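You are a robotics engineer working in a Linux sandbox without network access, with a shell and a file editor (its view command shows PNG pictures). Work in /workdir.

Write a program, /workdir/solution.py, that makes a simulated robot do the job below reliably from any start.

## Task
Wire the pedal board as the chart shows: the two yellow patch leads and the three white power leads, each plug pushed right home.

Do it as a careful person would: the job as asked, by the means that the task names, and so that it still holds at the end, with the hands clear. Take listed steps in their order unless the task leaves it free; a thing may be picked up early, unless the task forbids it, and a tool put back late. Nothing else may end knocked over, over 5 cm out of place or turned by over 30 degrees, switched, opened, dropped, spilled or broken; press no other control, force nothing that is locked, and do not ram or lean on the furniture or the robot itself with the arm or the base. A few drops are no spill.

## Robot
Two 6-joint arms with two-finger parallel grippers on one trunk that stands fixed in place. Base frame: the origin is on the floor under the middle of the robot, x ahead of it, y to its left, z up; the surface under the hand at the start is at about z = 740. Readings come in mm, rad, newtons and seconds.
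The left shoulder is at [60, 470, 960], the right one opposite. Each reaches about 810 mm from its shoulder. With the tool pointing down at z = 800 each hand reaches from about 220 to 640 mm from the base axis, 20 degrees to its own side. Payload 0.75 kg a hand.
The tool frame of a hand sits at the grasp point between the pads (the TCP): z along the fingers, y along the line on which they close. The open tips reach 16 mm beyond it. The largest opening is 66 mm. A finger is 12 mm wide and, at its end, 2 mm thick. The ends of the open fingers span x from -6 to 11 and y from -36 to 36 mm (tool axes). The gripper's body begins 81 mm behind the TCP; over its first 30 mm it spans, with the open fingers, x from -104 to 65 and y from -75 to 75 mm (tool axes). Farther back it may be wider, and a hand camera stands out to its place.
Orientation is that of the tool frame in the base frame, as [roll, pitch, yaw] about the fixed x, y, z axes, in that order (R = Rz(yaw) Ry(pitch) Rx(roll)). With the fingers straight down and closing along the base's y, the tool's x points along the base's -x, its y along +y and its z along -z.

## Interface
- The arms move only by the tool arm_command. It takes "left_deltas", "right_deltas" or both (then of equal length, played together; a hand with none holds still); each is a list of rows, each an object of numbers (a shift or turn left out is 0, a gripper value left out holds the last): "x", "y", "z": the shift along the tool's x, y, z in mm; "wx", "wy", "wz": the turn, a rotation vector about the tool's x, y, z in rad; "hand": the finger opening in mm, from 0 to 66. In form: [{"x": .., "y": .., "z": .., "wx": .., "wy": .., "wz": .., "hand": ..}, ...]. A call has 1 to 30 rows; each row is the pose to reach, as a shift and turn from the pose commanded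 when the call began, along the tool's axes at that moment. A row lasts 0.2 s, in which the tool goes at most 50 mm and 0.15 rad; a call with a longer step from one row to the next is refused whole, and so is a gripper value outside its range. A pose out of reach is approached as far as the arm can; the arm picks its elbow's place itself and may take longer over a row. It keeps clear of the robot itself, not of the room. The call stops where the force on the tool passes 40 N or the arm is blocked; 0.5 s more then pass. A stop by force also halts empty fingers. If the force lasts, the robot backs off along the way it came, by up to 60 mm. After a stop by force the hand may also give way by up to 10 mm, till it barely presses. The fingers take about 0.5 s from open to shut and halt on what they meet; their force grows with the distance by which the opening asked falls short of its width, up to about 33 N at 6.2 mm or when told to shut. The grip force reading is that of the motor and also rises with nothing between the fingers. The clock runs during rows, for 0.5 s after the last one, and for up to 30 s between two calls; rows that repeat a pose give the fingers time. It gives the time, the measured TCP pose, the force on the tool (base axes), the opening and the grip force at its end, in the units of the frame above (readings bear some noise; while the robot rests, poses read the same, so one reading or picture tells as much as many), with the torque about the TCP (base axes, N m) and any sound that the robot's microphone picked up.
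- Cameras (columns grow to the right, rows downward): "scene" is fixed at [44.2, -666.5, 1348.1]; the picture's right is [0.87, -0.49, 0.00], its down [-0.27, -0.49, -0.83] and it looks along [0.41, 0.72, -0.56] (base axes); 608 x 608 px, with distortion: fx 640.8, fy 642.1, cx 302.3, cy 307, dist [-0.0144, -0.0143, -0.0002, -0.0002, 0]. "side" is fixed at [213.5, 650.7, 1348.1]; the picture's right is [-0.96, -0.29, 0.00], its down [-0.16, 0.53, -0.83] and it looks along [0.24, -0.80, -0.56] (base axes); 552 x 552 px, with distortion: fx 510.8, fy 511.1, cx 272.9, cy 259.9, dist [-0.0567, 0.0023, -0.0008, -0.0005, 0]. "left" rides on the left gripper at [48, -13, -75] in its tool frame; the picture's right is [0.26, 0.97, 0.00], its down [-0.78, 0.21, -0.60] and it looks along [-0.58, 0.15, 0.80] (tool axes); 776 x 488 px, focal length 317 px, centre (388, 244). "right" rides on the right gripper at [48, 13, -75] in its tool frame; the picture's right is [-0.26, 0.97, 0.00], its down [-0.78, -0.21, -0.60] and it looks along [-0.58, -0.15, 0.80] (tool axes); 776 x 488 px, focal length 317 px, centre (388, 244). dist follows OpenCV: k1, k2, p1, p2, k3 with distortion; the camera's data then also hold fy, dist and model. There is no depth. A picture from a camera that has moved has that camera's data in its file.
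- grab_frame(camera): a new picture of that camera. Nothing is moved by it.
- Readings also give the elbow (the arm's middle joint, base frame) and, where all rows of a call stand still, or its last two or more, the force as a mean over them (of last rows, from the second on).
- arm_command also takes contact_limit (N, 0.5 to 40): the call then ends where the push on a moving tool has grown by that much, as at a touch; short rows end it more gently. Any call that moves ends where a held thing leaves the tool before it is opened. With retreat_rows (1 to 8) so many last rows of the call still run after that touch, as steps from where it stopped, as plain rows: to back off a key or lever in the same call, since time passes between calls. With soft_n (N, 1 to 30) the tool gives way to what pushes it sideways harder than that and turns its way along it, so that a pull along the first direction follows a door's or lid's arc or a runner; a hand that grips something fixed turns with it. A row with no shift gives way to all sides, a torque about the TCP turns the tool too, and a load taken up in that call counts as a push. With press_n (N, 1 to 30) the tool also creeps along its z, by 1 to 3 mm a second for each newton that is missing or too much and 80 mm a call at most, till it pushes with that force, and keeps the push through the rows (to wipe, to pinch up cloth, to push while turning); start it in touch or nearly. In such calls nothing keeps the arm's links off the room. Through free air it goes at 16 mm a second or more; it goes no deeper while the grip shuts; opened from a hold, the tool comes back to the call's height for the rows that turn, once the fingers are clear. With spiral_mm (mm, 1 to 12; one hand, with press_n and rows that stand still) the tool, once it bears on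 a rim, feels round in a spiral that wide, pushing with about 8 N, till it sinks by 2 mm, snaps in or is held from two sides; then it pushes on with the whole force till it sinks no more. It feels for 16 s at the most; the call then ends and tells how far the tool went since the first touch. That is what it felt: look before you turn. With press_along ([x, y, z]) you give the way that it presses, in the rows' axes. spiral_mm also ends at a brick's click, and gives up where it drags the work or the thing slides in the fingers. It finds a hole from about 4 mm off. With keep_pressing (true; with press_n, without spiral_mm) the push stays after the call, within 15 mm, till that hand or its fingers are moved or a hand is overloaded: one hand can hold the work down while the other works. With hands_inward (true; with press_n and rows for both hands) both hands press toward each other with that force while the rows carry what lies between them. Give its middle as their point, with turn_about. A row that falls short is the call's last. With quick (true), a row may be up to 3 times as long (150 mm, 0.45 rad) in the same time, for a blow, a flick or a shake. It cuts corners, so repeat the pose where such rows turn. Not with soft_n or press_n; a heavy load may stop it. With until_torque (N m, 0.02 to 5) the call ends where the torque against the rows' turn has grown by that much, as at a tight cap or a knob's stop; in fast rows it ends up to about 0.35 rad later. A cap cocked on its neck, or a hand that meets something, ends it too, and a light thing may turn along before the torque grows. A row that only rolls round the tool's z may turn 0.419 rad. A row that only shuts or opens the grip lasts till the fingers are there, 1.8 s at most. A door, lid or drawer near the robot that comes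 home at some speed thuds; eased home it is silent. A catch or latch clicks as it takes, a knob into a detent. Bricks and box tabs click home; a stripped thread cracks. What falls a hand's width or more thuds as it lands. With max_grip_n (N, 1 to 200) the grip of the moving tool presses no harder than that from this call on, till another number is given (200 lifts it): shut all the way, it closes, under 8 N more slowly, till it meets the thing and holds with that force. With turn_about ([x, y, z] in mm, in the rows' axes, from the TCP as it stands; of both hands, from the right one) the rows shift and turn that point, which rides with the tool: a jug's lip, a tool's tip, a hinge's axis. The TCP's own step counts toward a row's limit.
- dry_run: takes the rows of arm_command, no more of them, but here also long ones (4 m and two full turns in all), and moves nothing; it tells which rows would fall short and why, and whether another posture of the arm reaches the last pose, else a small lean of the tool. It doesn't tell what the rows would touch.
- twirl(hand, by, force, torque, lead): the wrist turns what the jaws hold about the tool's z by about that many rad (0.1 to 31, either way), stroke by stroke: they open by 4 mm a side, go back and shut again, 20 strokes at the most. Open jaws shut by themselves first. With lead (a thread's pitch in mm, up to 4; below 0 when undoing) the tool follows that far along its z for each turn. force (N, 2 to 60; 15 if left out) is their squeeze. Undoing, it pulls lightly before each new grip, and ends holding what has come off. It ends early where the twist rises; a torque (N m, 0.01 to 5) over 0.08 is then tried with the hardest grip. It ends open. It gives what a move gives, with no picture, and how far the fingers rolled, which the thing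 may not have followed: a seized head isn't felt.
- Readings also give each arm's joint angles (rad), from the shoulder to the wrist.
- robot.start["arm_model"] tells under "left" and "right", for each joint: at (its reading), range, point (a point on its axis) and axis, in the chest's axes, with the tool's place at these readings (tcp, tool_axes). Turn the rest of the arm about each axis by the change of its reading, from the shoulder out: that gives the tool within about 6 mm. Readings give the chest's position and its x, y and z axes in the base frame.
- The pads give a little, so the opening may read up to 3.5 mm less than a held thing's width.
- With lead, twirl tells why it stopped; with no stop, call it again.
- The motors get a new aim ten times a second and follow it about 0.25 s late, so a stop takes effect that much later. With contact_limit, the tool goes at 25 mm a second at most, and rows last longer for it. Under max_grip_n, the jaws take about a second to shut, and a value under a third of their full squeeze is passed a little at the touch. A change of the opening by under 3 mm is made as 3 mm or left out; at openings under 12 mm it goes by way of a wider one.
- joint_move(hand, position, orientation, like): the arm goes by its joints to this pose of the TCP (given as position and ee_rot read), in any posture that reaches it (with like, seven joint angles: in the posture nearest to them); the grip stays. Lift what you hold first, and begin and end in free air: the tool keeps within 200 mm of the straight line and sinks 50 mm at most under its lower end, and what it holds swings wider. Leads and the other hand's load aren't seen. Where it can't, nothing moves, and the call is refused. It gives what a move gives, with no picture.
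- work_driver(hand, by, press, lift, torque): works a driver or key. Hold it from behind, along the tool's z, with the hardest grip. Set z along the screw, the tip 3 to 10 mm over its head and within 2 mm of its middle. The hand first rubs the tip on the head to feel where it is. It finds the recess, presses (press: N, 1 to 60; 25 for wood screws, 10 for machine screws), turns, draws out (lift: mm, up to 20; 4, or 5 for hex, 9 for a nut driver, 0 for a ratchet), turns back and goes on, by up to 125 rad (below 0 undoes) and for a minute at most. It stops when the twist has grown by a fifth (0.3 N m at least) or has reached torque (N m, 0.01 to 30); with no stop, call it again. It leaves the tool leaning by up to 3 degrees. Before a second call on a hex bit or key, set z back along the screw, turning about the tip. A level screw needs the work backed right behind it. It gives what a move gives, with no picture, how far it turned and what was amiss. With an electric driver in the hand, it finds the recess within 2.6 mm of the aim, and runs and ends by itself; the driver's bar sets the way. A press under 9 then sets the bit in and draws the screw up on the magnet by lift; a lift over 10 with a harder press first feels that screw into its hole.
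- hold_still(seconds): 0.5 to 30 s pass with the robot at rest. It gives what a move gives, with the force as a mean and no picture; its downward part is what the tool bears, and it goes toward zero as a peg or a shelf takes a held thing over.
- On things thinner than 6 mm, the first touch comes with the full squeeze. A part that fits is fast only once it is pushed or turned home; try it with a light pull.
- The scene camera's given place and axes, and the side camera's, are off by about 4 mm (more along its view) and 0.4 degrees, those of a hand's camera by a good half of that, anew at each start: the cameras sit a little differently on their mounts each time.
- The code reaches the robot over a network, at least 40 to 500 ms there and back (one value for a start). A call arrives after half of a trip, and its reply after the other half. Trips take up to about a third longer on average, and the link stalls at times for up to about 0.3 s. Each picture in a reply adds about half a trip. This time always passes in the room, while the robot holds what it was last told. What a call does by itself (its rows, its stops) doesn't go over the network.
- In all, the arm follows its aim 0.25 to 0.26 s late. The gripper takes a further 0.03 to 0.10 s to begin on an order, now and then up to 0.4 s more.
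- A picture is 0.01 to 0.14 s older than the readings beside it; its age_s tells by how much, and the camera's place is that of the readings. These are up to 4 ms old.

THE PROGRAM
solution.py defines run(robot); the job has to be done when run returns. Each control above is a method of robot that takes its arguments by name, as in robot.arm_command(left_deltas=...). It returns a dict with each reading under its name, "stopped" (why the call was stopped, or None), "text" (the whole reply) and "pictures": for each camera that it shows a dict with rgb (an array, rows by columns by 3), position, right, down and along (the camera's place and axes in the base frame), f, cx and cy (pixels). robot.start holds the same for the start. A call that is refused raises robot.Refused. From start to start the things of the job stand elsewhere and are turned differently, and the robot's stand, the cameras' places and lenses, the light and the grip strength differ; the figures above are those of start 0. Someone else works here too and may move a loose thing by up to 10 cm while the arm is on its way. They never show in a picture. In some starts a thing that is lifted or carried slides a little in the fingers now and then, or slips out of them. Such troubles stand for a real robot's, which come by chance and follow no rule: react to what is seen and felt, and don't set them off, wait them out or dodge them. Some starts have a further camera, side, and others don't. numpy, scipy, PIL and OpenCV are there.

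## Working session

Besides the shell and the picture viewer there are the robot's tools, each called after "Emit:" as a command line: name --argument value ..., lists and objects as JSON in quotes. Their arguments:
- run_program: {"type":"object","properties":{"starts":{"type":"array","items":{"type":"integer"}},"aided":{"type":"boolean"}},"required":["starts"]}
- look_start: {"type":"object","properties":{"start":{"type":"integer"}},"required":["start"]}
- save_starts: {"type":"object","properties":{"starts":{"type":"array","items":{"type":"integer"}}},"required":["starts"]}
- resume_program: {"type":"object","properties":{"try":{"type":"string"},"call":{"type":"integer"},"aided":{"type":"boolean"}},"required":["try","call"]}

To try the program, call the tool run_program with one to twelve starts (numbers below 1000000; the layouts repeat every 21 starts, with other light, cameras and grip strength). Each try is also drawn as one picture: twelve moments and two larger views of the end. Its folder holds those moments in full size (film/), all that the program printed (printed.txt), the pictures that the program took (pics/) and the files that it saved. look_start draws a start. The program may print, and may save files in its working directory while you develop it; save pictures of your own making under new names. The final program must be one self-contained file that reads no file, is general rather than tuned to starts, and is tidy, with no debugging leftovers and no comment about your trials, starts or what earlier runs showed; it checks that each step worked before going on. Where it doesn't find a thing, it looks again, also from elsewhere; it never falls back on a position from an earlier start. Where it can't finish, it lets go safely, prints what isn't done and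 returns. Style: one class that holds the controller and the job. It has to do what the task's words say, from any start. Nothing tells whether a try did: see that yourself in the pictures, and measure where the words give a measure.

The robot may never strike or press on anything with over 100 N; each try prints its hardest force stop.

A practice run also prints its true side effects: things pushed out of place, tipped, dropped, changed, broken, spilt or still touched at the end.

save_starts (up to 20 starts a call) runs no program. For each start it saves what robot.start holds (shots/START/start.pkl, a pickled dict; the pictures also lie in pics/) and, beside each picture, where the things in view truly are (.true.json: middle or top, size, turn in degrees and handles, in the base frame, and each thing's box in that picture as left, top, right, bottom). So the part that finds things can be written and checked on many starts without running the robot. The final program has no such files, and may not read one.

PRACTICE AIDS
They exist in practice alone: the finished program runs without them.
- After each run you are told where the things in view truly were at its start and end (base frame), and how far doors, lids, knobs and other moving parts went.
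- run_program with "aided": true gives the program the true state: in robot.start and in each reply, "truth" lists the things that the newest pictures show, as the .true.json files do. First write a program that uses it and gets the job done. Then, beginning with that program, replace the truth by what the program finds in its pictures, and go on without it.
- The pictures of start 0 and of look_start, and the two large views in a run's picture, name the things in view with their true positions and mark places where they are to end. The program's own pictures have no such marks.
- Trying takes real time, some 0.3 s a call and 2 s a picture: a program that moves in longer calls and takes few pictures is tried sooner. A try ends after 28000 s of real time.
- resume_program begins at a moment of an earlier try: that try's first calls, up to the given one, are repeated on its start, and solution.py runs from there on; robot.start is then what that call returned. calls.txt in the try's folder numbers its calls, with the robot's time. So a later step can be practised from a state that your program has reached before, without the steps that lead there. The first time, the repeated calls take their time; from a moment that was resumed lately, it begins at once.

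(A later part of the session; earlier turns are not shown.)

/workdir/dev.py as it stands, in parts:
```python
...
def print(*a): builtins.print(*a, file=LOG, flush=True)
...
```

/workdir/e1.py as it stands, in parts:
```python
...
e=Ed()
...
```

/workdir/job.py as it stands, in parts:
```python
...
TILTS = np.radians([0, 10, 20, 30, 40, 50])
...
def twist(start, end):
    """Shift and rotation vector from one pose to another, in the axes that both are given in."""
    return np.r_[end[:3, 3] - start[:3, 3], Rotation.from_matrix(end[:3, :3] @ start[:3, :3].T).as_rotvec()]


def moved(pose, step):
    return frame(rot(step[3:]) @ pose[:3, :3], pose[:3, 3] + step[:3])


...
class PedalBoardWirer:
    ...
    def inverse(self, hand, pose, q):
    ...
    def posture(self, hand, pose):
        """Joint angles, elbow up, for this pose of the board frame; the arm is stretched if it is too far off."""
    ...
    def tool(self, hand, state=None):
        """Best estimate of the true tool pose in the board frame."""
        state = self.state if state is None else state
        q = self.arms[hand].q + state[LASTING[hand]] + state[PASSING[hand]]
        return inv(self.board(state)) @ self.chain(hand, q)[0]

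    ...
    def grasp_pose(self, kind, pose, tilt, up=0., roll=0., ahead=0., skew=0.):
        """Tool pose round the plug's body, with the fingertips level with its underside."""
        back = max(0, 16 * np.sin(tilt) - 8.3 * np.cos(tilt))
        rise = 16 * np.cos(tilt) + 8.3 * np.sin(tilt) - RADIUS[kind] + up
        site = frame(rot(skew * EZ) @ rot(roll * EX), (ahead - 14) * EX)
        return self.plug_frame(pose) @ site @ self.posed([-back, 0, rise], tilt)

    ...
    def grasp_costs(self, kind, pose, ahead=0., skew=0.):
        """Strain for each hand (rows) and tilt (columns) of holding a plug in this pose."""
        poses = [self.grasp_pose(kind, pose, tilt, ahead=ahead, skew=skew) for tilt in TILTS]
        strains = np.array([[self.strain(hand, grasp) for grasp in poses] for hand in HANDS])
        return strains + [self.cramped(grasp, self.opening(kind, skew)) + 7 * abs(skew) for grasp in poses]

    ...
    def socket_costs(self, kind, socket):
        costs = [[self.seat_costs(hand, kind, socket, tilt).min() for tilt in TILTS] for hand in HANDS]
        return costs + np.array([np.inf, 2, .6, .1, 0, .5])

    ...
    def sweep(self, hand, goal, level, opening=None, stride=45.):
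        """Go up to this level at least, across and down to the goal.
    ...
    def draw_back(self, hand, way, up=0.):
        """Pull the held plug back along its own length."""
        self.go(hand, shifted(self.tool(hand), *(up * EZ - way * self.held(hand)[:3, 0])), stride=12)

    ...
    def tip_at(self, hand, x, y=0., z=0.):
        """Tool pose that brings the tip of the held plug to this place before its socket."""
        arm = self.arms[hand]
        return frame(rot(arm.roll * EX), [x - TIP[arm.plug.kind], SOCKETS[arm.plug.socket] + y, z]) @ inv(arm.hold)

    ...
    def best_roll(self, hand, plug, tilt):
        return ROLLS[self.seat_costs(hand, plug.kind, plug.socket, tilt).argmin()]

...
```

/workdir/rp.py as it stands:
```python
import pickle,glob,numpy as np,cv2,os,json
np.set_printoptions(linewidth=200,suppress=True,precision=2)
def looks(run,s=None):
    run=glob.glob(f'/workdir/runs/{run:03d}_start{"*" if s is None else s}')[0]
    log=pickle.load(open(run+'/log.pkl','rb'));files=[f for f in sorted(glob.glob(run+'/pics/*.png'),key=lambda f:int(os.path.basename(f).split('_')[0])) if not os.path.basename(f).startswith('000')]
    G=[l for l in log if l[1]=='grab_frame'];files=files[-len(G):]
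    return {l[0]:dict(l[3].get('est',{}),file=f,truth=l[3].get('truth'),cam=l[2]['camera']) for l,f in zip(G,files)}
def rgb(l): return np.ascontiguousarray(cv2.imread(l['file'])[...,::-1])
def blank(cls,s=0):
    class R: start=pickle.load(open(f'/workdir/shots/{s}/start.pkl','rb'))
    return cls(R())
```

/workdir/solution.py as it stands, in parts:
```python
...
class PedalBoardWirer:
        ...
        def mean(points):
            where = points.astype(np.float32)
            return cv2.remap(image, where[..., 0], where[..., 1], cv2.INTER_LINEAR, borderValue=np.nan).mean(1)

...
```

View /workdir/tmp/m1.png

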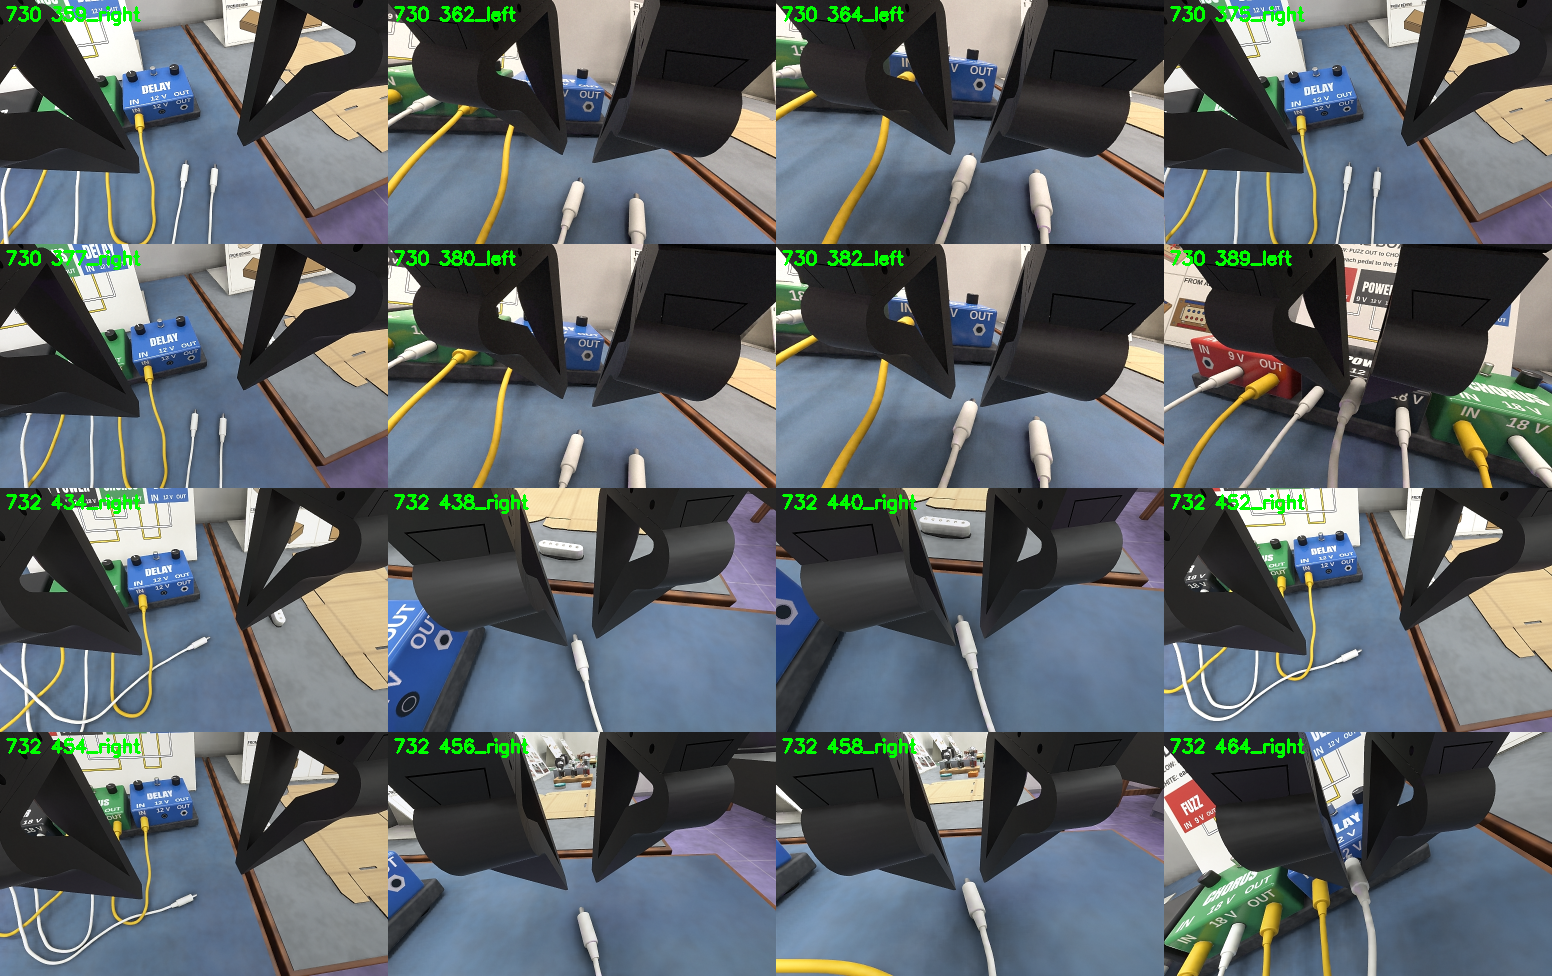

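View /workdir/tmp/m2.png

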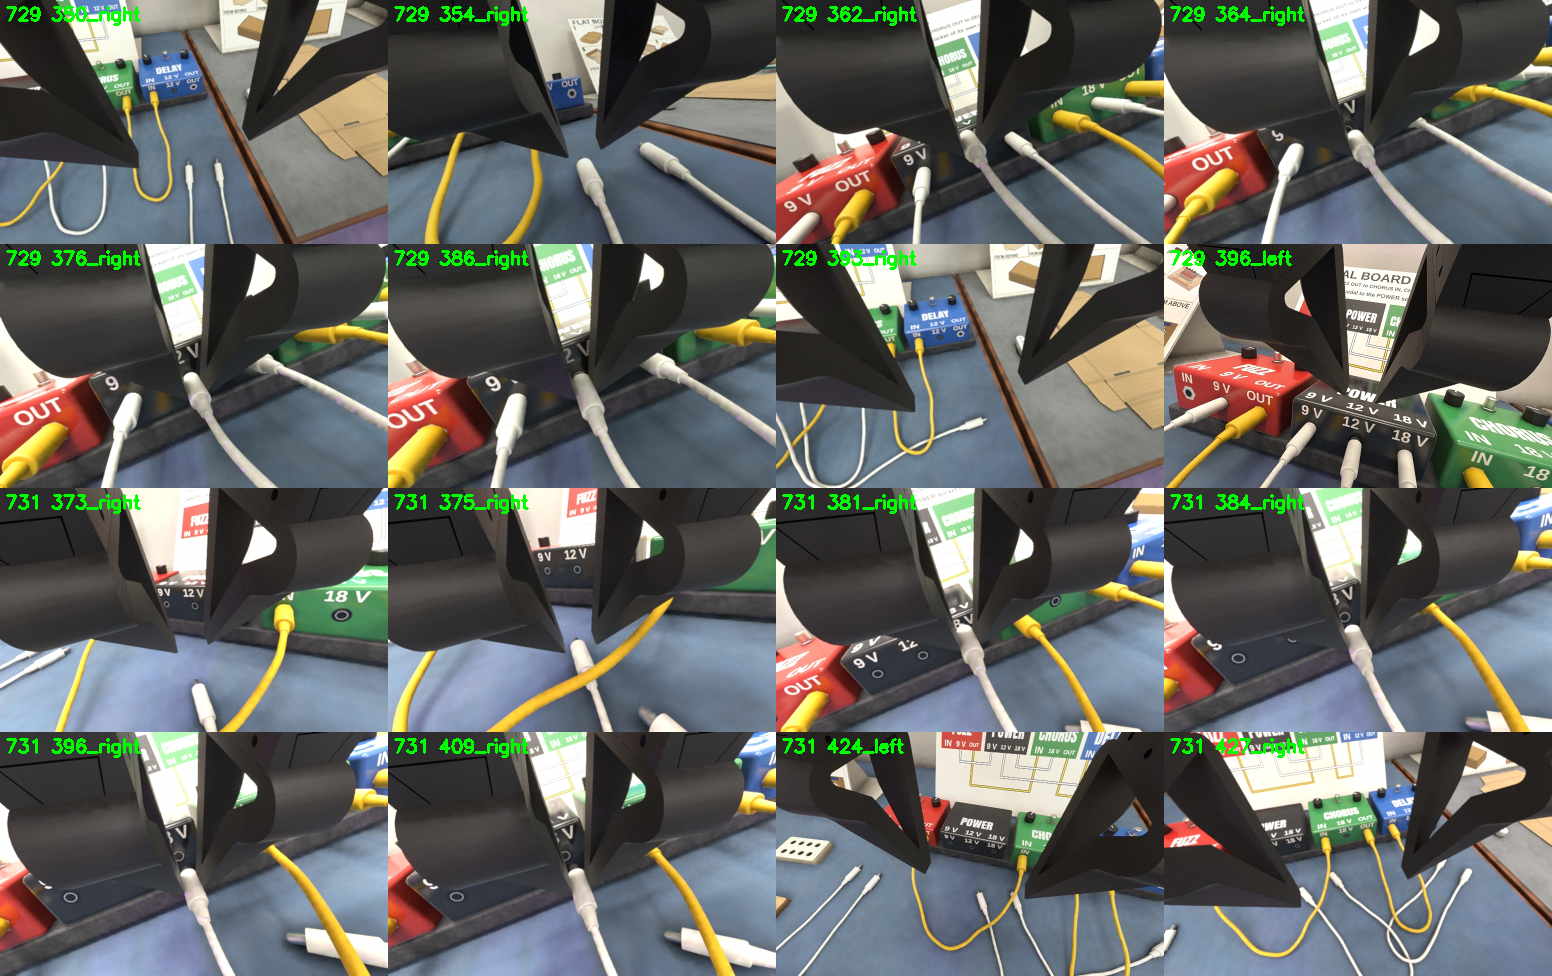

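```bash
cd /workdir; grep -c "did not get there" runs/0[23]*_start*/log.txt runs/04*/log.txt runs/*/printed.txt 2>/dev/null | grep -v ":0"; for f in $(grep -l "did not get there" runs/03[3-9]*/log.txt runs/040*/log.txt); do echo == $f; grep -B8 -m1 "did not get there" $f | cut -c1-160; done | head -70
```

```text
runs/021_start17/log.txt:1
runs/023_start40/log.txt:1
runs/026_start53/log.txt:21
runs/026_start74/log.txt:18
runs/032_start248/log.txt:1
runs/036_start203/log.txt:1
runs/037_start557/log.txt:1
runs/039_start589/log.txt:2
runs/039_start600/log.txt:4
runs/042_start717/printed.txt:1
runs/043_start732/printed.txt:1
== runs/036_start203/log.txt
     fit yellow [-2.3 -25.8 -0.1] [0.5 -0.8] 0.95
    look 216 left m=6 tcp [-17.8 -26.4 32.2] corr [0.7 0.2 0.4] [-0 -0 0] board [26.9 108.6 2.4] -27.9
     fit yellow [-2.2 -25.8 -0.2] [0.8 -0.9] 0.98
   picked -1.7 pitch -1 tilt 40 220 [-19.9 -26.3 9.0]  F [-2.4 2.6 2.4] w 12.8 31.9
! SETBACK 221 ['advance', 'reseat', 'reseat']
Setback: something keeps the plug from going home
 LAY 222 [-60.0 -25.8 -39.0 0.0 0.0]
! SETBACK 224 ['put_down', 'lay', 'lay', 'go', 'go']
Setback: the arm did not get there
== runs/037_start557/log.txt
! SLIDE 368 POWER 18 V site -19 by [-23 -11]
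    look 370 left m=5 tcp [-101.1 -19.3 25.7] corr [0.3 0.4 0.1] [-3 0 3] board [2.9 65.7 3.3] -60.0
     fit white [-6.8 26.4 -40.7] [24.4 -6.3] 0.61
    look 372 left m=3 tcp [-66.5 -5.2 -6.4] corr [0.1 0.3 0.2] [0 0 1] board [2.9 65.7 3.3] -60.0
     fit white [-6.3 27.0 -40.9] [30.9 -4.2] 0.91
! SETBACK 376 ['wire', 'wire', 'slide_out', 'slide_out', 'pinch']
Setback: something is in the way of the fingers
! SETBACK 378 ['advance', 'recover', 'release', 'go', 'go']
Setback: the arm did not get there
== runs/039_start589/log.txt
! TEXT 387 stopped in row 4 (right hand): the force on the tool passed its limit at 40 N (the readings are from after the stop); the commanded pose is now the m
! SETBACK 387 ['advance', 'recover', 'release', 'go', 'go']
Setback: stopped in row 4 (right hand): the force on the tool passed its limit at 40 N (the readings are from after the stop); the commanded pose is now the mea
! STOP 389 stopped in row 4 (right hand): the force on the tool passed its limit at 40 N (the readings are from after the stop); the commanded pose is now the m
! TEXT 389 stopped in row 4 (right hand): the force on the tool passed its limit at 40 N (the readings are from after the stop); the commanded pose is now the m
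! SETBACK 389 ['advance', 'recover', 'release', 'go', 'go']
Setback: stopped in row 4 (right hand): the force on the tool passed its limit at 40 N (the readings are from after the stop); the commanded pose is now the mea
! SETBACK 391 ['advance', 'recover', 'release', 'go', 'go']
Setback: the arm did not get there
== runs/039_start600/log.txt
! TEXT 293 stopped in row 5 (left hand): the force on the tool passed its limit at 40 N (the readings are from after the stop); the commanded pose is now the me
! SETBACK 293 ['advance', 'recover', 'release', 'go', 'go']
Setback: stopped in row 5 (left hand): the force on the tool passed its limit at 40 N (the readings are from after the stop); the commanded pose is now the meas
! STOP 295 stopped in row 5 (left hand): the force on the tool passed its limit at 40 N (the readings are from after the stop); the commanded pose is now the me
! TEXT 295 stopped in row 5 (left hand): the force on the tool passed its limit at 40 N (the readings are from after the stop); the commanded pose is now the me
! SETBACK 295 ['advance', 'recover', 'release', 'go', 'go']
Setback: stopped in row 5 (left hand): the force on the tool passed its limit at 40 N (the readings are from after the stop); the commanded pose is now the meas
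! SETBACK 297 ['advance', 'recover', 'release', 'go', 'go']
Setback: the arm did not get there
```

```bash
cd /workdir; cat > kin.py <<'E'
from job import *
from rp import *
from types import SimpleNamespace as NS
import sys
class K(PedalBoardWirer):
    def go(self, hand, *goals, opening=None, stride=25., insist=False):
        arm=self.arms[hand]; q=arm.q; here=self.tool(hand); self.trace=[]
        for goal in goals:
            step=twist(here,goal); count=int(max(norm(step[:3])/stride,norm(step[3:])/min(.1,stride/200)))+1
            for k in range(1,count+1):
                q,m=self.inverse(hand,self.board()@moved(here,step*k/count),q); self.trace.append(np.r_[q,m])
            here=goal
        arm.q=q; self.trace=np.array(self.trace); self.miss=norm(twist(self.tool(hand),here)[:3])
j=blank(K)
print(j.arms['right'].limits)
def trial(board,pose,socket,hand,tilt,verbose=False):
    j.state[:4]=board; arm=j.arms[hand]
    plug=NS(kind='white',pose=pose,socket=socket,seated=False)
    j.plugs=[NS(kind='yellow',seated=True,pose=np.array([0,y,0,0,0.])) for y in (155,-25,-105,-155)]
    g=j.grasp_pose('white',pose,tilt)
    arm.q=j.inverse(hand,j.board()@g,j.posture(hand,g))[0]; arm.tilt=tilt; arm.plug=plug; arm.hold=inv(j.grasp_pose('white',np.zeros(5),tilt))
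    j.draw_back(hand,12,5); arm.roll=j.best_roll(hand,plug,tilt)
    j.sweep(hand,j.tip_at(hand,-15,0,30),45,stride=20)
    t=j.trace
    print(hand,'tilt',round(np.degrees(tilt)),'roll',round(np.degrees(arm.roll)),'miss',round(j.miss,1),'worst',t[:,6].max().round(1),'min q4',t[:,4].min().round(2),'max step',abs(np.diff(t[:,:6],axis=0)).max().round(2),'q0',t[0,:6],'q1',t[-1,:6],'want',j.posture(hand,j.tip_at(hand,-15,0,30)))
    if verbose: print(t)
if __name__=='__main__':
  for name,board,pose,socket in (('717',[503-530,-31-40,0,np.radians(-1)],[-128,-189,-40.5,np.radians(19),0],'POWER 12 V'),('732',[558-530,146-40,0,np.radians(8)],[-65,-265,-40.5,np.radians(-62),0],'DELAY 12 V')):
    pose=np.array(pose); j.state[:4]=board; j.plugs=[]
    c=j.grasp_costs('white',pose)+j.socket_costs('white',socket); print(name); print(c)
    for k,t in enumerate(TILTS):
        if np.isfinite(c[1,k]): trial(board,pose,socket,'right',t)
E
python3 kin.py
```

```text
[[-3.05 -1.82  0.03 -3.05 -1.83 -3.05]
 [ 3.05  1.22  3.11  3.05  2.2   3.05]]
717
[[ inf  inf  inf  inf  inf  inf]
 [ inf  inf 1.73 1.06  inf  inf]]
right tilt 20 roll 20 miss 0.0 worst 0.0 min q4 0.24 max step 0.12 q0 [ 0.79  0.4   2.24 -0.7   0.24  1.13] q1 [ 0.91  0.88  1.03 -0.12  0.75  1.06] want [ 0.91  0.88  1.03 -0.12  0.75  1.06]
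right tilt 30 roll 10 miss 0.0 worst 0.0 min q4 0.25 max step 0.24 q0 [ 0.84  0.4   2.35 -1.83  0.26  2.31] q1 [ 1.    0.94  0.93 -0.46  0.89  1.29] want [ 1.    0.94  0.94 -0.46  0.89  1.29]
732
[[inf inf inf inf inf inf]
 [inf inf  2. inf inf inf]]
right tilt 20 roll 20 miss 0.0 worst 0.0 min q4 0.74 max step 0.1 q0 [ 0.79  1.17  0.64 -0.35  1.4   1.81] q1 [0.67 0.87 1.06 0.16 0.74 0.5 ] want [0.67 0.86 1.07 0.16 0.74 0.5 ]
```

```bash
cd /workdir; cat > chk.py <<'E'
import numpy as np
D='''604 539 318 529 138 524 58 521 8 531 358 526 268 521 188 516 99 524 228 509 -31
700 530 233 517 54 512 -26 508 -76 523 274 517 184 511 104 504 14 514 144 495 -115
701 526 133 522 -46 521 -126 520 -176 516 174 514 84 513 4 511 -86 513 43 509 -216
702 503 319 495 139 492 59 490 9 494 359 490 270 487 190 484 100 489 229 478 -30
703 521 275 507 96 501 16 498 -34 514 316 507 226 501 147 494 57 504 186 484 -73
704 531 261 520 81 516 1 513 -48 523 301 518 212 513 132 508 42 515 172 501 -88
705 519 148 523 -32 526 -112 527 -162 507 188 510 98 512 18 514 -72 511 57 518 -202
706 545 266 551 87 554 7 556 -43 533 306 536 216 539 136 542 46 538 176 547 -84
707 558 299 554 120 553 39 552 -11 549 340 547 250 545 170 543 80 546 210 541 -50
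708 522 103 521 -77 521 -157 521 -207 512 143 512 53 511 -27 511 -117 511 13 511 -247
709 540 318 530 138 525 58 522 8 532 358 527 269 522 189 517 99 525 229 509 -30
710 530 143 523 -36 519 -116 517 -166 522 184 518 94 515 14 511 -76 516 53 505 -206
711 529 298 554 120 565 41 572 -9 514 336 526 247 537 168 550 79 532 207 567 -50
712 521 217 522 38 522 -42 522 -92 511 257 511 168 511 87 512 -2 511 127 512 -132
713 497 117 502 -62 504 -142 505 -192 486 157 488 67 490 -13 493 -103 489 27 496 -233
714 525 122 523 -58 523 -138 523 -188 515 162 514 72 514 -8 513 -98 514 32 512 -228
715 487 130 502 -49 509 -129 514 -179 473 169 481 79 488 -1 496 -90 484 39 507 -220
716 501 158 514 -21 519 -101 523 -151 488 197 494 107 500 28 506 -62 497 66 515 -192
717 500 124 497 -56 496 -136 495 -186 490 164 489 74 488 -6 486 -96 488 34 484 -226
718 521 299 505 120 498 40 494 -10 514 339 506 250 500 170 492 80 503 210 480 -49
719 510 246 522 67 527 -13 530 -63 498 286 503 196 508 116 514 26 506 156 522 -103
720 528 100 524 -79 523 -159 522 -209 518 141 516 51 515 -29 513 -119 516 10 511 -249
721 532 233 518 54 512 -26 508 -76 524 274 518 184 511 104 505 15 514 144 495 -115
722 520 132 519 -47 519 -128 519 -178 510 172 510 82 510 3 509 -87 510 42 508 -217
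723 503 319 496 139 493 59 491 9 494 359 490 270 487 190 484 99 489 229 479 -30
724 508 273 500 93 497 13 495 -37 499 313 496 223 492 143 488 53 494 183 483 -76
725 530 261 521 81 516 1 513 -49 522 301 517 211 513 131 508 42 515 171 501 -88
726 520 148 524 -32 526 -112 527 -162 508 188 511 98 513 18 515 -72 511 57 518 -202
727 523 258 540 79 547 -1 552 -51 509 297 518 207 525 127 533 38 521 167 545 -92
728 558 300 554 120 552 40 550 -10 549 340 546 250 545 170 542 80 546 210 539 -50
729 522 102 524 -78 524 -158 525 -208 512 142 512 52 513 -28 514 -118 512 11 515 -248
730 539 318 529 138 524 58 522 8 531 358 526 268 521 188 516 99 524 228 509 -31
731 531 143 523 -36 520 -116 517 -166 522 184 518 94 515 14 511 -76 517 54 506 -206
732 531 299 555 120 565 41 572 -9 515 337 527 248 538 168 550 79 533 208 567 -50
733 521 217 522 38 522 -43 522 -93 511 257 511 167 511 87 512 -2 511 127 512 -132
734 500 117 506 -63 509 -143 510 -193 489 156 492 66 494 -14 497 -103 493 26 501 -233'''
M=np.array([10.3]*4+[0]*6)+1j*np.array([155,-25,-105,-155,195,105,25,-65,65,-195]); M-=M.mean(); out=[]
for l in D.split('\n'):
    v=np.array(l.split(),float); P=v[1::2]+1j*v[2::2]; P-=P.mean(); r=np.exp(-1j*np.angle((P*M.conj()).sum())); e=P*r-M
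    out.append((int(v[0]),abs(e.real).max(),abs(e.imag).max()))
o=np.array(out); print(len(o),'worst depth miss',o[:,1].max().round(2),'worst sideways miss',o[:,2].max().round(2))
E
python3 chk.py; cmp solution.py runs/043_start734/solution.py && cmp solution.py runs/041_start700/solution.py && echo same; grep -n "open(\|pickle\|truth\|imwrite" solution.py; grep -n "#" solution.py | grep -v -- "-----"; cat runs/04[123]_start*/printed.txt | grep -c "Not done"; grep -l Setback runs/04[123]_start*/printed.txt | wc -l
```

```text
36 worst depth miss 0.64 worst sideways miss 1.45
same
16:STIFFNESS = np.array([65, 400, 330, 100, 150, 30.])  # N m a rad
19:# Board frame: origin in the middle of the row of sockets, x into the board, y left, z up (mm).
21:AHEAD = np.array([530., 40, 786])  # the board's place is estimated as an offset from this point of the base frame
41:# Plug frame: origin in the middle of the body's front face, x toward the tip.
48:SITES = {0: 0, 10: 2.5, -10: 2.5, -19: 5, -38: 2000}  # places along a plug to pinch it at, and their cost
49:SKEWS = np.radians([0, -25, 25, -45, 45])  # turns of the fingers against a plug that is awkward to get at
57:# Layout of the estimated state: board pose, then for each arm the lasting and the passing
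58:# errors of its joint readings and the error of its camera mount.
0
7
```

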